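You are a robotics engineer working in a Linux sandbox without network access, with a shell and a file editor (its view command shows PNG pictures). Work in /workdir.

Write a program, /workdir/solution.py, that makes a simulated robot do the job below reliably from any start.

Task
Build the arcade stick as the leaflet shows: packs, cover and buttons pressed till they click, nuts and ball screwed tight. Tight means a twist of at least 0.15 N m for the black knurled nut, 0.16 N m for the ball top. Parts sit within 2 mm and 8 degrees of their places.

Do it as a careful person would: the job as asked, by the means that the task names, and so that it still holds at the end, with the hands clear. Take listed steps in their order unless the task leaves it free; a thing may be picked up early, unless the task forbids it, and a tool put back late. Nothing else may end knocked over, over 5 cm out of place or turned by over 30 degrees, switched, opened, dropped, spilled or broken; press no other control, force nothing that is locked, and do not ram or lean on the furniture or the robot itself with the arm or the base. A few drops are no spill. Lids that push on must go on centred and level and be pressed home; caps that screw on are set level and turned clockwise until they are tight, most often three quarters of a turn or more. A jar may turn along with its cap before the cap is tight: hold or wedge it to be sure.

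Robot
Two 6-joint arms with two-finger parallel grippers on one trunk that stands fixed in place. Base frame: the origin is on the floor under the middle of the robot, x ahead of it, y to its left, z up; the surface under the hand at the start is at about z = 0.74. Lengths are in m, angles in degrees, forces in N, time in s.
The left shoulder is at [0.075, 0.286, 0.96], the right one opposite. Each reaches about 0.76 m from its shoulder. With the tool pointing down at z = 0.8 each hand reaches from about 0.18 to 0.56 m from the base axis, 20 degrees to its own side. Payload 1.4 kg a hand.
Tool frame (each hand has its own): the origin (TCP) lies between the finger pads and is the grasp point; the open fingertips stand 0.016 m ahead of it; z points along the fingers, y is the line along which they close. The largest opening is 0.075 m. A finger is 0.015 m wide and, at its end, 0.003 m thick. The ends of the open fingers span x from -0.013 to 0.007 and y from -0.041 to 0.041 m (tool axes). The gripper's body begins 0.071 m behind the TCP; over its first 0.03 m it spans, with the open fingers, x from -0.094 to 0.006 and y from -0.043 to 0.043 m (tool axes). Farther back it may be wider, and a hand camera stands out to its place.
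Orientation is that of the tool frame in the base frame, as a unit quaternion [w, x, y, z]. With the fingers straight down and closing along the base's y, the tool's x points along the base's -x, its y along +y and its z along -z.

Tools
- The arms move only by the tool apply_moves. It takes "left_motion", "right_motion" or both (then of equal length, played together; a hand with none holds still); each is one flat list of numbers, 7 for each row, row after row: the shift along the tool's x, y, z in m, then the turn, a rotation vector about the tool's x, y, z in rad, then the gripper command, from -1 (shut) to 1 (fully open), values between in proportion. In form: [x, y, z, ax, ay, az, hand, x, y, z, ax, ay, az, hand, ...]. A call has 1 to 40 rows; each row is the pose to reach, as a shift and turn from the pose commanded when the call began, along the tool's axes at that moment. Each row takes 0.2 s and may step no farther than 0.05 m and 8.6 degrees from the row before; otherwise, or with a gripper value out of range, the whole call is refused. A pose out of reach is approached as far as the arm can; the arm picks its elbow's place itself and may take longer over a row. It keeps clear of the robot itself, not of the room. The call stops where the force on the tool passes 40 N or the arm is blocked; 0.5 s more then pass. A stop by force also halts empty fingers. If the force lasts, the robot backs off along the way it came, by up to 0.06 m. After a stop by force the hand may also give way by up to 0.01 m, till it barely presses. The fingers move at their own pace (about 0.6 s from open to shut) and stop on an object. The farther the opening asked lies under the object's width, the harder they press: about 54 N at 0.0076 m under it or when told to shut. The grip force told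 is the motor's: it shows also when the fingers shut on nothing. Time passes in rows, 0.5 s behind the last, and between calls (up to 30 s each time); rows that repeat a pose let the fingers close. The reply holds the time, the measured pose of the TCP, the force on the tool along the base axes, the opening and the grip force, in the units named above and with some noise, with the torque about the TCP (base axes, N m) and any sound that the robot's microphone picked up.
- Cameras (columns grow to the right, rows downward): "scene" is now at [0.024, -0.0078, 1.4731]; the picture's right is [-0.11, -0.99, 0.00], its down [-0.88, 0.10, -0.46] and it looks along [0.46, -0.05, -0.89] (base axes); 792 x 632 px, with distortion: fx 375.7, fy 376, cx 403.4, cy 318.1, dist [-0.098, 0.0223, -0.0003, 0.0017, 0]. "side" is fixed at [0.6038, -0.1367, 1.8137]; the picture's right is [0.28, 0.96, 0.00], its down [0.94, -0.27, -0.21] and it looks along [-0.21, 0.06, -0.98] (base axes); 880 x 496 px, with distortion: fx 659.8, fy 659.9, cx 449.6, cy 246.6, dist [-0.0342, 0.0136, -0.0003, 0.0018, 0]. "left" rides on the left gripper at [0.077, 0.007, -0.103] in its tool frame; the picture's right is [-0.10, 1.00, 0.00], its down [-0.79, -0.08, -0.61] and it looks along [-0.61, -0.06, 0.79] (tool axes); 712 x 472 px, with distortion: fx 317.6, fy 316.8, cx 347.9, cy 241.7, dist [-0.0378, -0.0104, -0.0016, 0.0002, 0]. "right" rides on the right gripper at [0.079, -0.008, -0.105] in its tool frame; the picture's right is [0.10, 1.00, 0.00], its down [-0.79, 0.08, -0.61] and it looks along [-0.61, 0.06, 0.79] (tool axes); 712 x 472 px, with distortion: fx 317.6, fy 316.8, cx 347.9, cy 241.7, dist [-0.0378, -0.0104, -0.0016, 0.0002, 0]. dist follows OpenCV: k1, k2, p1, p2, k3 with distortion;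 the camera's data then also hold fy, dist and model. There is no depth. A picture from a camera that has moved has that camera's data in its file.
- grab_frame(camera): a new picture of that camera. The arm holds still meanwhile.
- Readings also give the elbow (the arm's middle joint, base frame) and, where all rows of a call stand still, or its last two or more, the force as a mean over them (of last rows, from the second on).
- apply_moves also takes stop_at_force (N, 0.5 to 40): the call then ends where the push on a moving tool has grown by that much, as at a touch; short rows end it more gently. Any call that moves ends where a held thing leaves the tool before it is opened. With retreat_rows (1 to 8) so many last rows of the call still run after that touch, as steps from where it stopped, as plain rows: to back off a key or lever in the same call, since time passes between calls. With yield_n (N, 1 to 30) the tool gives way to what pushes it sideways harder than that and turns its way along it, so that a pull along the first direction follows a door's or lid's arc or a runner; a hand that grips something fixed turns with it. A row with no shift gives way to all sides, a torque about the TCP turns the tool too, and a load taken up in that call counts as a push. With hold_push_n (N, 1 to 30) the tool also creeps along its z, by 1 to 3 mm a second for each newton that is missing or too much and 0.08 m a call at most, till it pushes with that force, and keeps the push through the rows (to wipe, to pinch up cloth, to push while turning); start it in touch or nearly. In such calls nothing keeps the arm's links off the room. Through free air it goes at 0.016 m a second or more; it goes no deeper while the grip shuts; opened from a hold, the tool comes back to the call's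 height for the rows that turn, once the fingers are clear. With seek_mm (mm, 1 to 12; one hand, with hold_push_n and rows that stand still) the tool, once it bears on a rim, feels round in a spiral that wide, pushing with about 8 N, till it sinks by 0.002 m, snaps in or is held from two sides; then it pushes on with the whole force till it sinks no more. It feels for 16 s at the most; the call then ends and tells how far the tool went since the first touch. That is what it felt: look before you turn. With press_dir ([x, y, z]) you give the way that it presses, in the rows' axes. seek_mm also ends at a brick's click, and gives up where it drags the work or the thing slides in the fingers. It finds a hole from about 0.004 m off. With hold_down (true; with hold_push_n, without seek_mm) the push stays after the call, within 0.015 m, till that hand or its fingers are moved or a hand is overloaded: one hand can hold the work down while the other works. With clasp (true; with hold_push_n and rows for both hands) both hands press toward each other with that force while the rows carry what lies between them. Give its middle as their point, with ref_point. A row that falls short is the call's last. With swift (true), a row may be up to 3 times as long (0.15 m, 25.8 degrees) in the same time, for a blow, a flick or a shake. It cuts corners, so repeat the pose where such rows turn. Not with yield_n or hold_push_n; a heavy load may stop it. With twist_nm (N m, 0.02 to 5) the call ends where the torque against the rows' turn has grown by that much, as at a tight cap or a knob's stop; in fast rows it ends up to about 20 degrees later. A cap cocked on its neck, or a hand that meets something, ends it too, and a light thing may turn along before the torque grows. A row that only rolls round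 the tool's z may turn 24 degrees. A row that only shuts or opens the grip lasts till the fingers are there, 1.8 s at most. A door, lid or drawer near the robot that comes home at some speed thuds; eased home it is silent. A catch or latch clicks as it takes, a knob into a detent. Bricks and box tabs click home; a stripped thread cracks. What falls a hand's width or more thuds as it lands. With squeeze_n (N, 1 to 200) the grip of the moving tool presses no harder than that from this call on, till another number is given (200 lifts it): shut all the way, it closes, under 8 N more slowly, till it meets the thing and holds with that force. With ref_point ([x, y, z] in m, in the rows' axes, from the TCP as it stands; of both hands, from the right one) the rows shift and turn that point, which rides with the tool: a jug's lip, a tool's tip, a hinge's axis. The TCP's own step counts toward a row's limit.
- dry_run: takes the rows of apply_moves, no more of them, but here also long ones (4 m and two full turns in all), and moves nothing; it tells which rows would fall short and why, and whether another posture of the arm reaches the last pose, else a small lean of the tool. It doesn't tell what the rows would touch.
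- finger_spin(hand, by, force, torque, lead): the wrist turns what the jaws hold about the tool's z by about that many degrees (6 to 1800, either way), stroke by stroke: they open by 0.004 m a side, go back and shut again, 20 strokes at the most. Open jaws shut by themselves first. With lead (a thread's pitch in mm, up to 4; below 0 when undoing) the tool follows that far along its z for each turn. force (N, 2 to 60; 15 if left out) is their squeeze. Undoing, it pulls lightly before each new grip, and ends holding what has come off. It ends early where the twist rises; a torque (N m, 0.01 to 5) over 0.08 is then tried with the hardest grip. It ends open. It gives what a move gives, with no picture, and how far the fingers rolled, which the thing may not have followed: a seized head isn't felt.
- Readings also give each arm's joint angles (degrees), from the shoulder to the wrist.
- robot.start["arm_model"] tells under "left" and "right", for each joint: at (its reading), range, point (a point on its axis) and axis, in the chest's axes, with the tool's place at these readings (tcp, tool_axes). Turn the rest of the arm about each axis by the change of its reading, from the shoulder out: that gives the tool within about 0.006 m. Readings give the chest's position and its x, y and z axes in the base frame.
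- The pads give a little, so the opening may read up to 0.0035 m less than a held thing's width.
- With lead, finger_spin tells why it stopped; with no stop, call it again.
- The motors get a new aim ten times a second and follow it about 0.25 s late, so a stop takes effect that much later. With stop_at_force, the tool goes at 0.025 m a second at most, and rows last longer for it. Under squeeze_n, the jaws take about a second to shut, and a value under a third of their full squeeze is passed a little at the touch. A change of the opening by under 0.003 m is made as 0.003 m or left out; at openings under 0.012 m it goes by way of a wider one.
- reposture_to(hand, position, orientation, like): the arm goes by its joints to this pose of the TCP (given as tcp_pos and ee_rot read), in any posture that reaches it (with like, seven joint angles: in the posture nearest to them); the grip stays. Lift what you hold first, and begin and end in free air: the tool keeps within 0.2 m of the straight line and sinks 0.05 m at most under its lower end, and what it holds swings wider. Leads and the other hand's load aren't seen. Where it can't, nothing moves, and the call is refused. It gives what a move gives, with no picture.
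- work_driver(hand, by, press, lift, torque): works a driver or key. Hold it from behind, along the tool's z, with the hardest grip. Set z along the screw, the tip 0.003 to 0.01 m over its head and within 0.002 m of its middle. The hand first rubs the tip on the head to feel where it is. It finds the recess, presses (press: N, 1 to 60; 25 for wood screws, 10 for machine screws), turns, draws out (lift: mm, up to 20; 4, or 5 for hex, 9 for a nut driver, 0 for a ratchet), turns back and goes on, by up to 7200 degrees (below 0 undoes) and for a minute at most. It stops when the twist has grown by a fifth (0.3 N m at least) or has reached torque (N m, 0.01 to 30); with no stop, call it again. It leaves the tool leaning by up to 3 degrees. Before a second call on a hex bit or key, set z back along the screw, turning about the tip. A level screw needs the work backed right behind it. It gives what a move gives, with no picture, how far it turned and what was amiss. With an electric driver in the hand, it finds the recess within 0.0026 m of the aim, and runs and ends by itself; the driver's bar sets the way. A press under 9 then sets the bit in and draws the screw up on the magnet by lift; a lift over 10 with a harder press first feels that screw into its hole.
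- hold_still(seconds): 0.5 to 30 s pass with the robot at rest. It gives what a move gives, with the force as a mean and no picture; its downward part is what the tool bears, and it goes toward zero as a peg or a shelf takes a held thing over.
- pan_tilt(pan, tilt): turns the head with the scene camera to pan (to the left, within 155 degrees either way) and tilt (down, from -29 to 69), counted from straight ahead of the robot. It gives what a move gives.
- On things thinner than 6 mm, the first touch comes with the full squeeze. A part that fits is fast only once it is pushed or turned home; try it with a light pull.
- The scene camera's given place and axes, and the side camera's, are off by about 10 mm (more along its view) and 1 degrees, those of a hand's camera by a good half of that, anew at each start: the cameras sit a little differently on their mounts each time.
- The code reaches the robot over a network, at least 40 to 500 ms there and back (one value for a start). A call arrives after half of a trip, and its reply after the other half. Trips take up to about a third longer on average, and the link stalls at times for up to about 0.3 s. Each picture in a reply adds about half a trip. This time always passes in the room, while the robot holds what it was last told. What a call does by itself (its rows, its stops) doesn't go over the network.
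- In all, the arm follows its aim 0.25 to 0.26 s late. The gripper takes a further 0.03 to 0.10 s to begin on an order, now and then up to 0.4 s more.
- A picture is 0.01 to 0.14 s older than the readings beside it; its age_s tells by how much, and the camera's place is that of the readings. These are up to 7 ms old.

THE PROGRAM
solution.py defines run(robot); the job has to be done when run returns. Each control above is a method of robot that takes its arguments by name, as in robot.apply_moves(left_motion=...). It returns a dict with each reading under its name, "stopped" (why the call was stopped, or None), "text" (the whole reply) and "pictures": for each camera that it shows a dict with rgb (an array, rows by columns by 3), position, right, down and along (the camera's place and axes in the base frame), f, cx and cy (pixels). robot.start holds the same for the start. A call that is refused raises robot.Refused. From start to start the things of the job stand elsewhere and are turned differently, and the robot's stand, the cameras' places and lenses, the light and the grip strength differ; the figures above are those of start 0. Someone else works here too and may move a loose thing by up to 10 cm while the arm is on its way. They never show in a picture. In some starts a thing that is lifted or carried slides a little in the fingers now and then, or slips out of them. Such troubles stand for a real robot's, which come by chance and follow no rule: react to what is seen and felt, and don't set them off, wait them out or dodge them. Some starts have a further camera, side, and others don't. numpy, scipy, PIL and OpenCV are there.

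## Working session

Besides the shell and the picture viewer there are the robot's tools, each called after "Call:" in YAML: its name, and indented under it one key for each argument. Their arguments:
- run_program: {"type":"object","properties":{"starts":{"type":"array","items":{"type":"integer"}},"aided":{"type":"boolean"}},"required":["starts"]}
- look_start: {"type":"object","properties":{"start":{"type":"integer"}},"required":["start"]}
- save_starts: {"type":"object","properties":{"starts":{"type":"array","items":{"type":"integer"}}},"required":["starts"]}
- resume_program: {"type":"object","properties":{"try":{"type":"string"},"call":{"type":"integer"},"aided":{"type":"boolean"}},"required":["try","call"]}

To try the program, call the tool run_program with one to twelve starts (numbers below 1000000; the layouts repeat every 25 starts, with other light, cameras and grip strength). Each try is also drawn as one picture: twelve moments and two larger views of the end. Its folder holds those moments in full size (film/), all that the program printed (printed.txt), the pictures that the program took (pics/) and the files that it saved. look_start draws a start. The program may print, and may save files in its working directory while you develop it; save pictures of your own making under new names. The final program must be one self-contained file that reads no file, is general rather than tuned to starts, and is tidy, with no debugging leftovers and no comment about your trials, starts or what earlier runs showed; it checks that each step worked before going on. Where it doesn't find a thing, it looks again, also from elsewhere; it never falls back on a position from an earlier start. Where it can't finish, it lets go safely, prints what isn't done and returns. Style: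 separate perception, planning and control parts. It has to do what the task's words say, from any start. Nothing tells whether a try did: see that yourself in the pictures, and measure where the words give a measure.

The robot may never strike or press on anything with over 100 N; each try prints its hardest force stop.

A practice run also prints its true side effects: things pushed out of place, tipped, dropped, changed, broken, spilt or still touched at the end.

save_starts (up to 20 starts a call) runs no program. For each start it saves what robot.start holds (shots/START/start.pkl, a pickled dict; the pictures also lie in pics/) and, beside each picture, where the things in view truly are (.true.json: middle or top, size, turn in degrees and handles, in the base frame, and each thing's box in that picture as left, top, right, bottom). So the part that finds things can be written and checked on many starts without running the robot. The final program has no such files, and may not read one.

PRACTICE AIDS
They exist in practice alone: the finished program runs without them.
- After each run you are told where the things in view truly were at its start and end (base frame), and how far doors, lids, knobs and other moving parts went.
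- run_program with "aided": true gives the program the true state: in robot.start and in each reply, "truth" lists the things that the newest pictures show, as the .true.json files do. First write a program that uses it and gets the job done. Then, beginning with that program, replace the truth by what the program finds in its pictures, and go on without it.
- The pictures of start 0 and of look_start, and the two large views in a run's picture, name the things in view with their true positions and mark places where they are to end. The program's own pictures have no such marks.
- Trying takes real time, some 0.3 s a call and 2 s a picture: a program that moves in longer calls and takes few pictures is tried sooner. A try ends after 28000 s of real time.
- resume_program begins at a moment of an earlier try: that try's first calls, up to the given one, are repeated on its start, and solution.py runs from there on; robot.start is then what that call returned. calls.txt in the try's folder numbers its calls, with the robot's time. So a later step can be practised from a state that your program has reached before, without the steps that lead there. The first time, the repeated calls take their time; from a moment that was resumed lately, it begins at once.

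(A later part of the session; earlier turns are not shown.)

View /workdir/v/a.png

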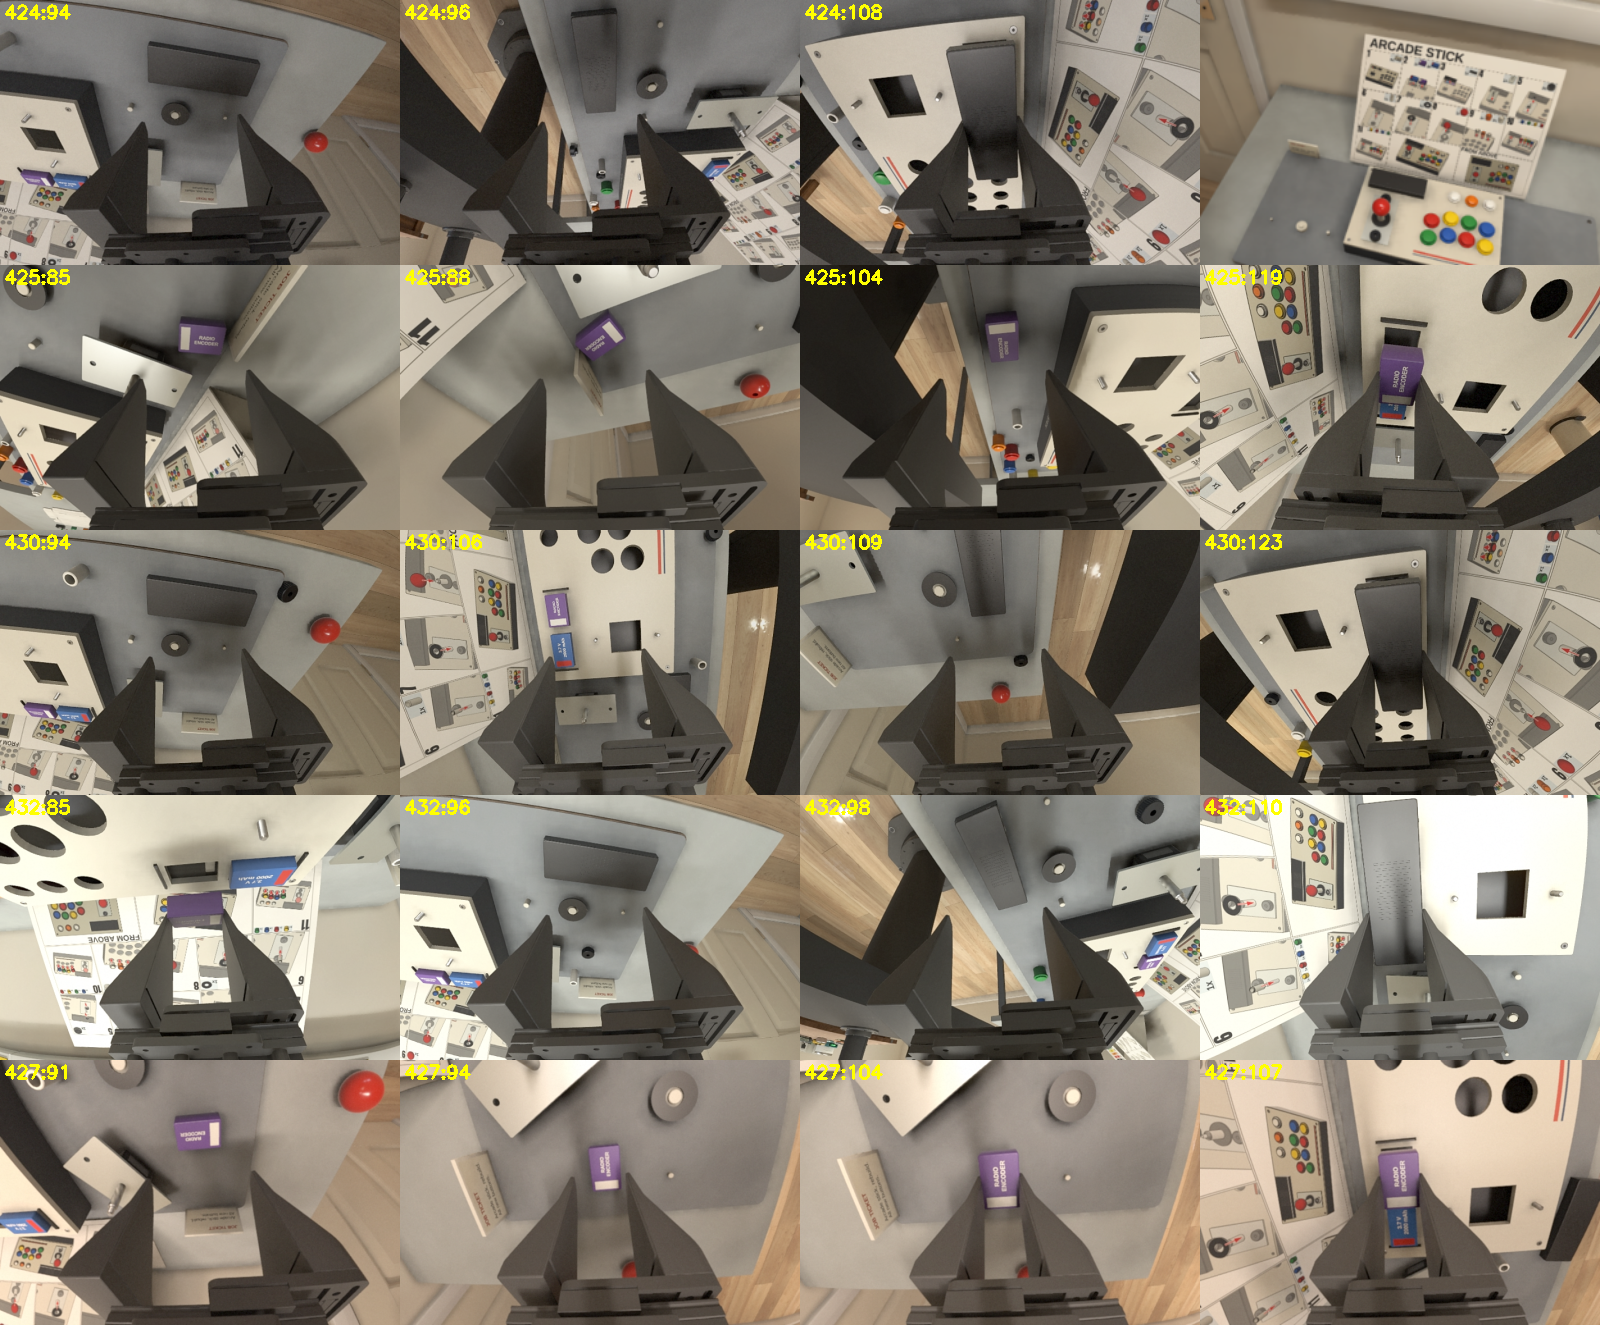

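View /workdir/v/b.png

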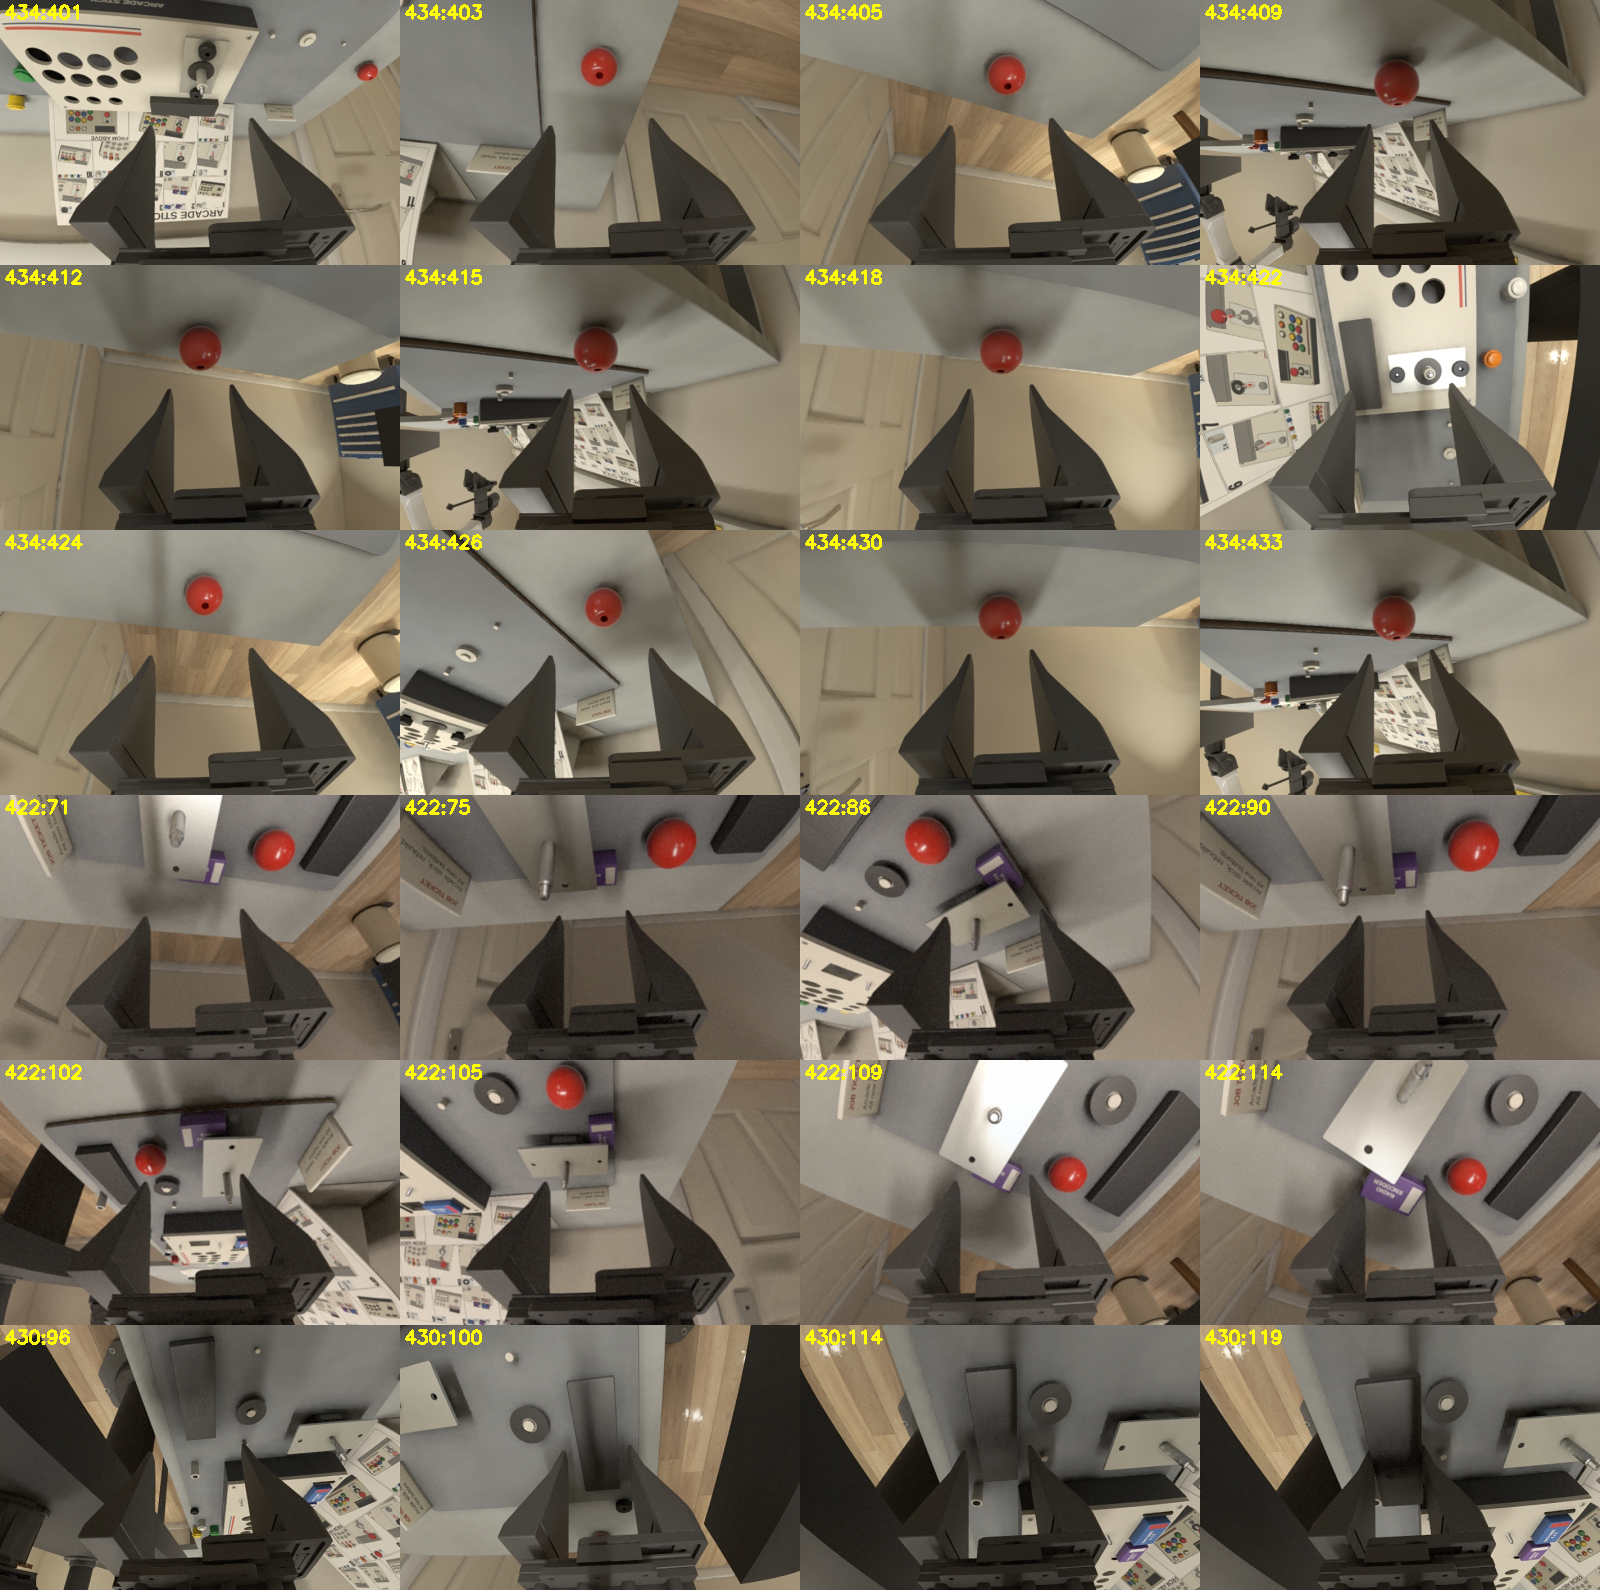

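```bash
cd /workdir; for d in runs/029_start410 runs/030_start434; do cmp solution.py $d/solution.py && echo same as $d; done; python3 /tmp/unused.py; grep -n -E "open\(|imread|imwrite|pickle|np\.load|# dev|TODO" solution.py | head; grep -l "not sure\|not done" runs/029_*/printed.txt runs/030_*/printed.txt | wc -l; grep -l "The arcade stick is built" runs/029_*/printed.txt runs/030_*/printed.txt | wc -l; grep -l mishap runs/029_*/printed.txt runs/030_*/printed.txt | wc -l; cat runs/029_*/printed.txt runs/030_*/printed.txt | grep mishap | cut -c1-70 | sort | uniq -c
```

```text
same as runs/029_start410
same as runs/030_start434
def run
max line 135 0 long
[]
0
24
8
      1 mishap: no hand can take the ball top
      4 mishap: something is in the way of the left hand
      1 mishap: the ball top did not go in
      1 mishap: the battery pack is no longer where it was
      1 mishap: the blue button did not go in
      1 mishap: the fingers missed the bay cover
      1 mishap: the fingers missed the dust washer
      1 mishap: the left arm was stopped: stopped in row 10 (left hand): the h
      1 mishap: the left arm was stopped: stopped in row 28 (left hand): the h
```

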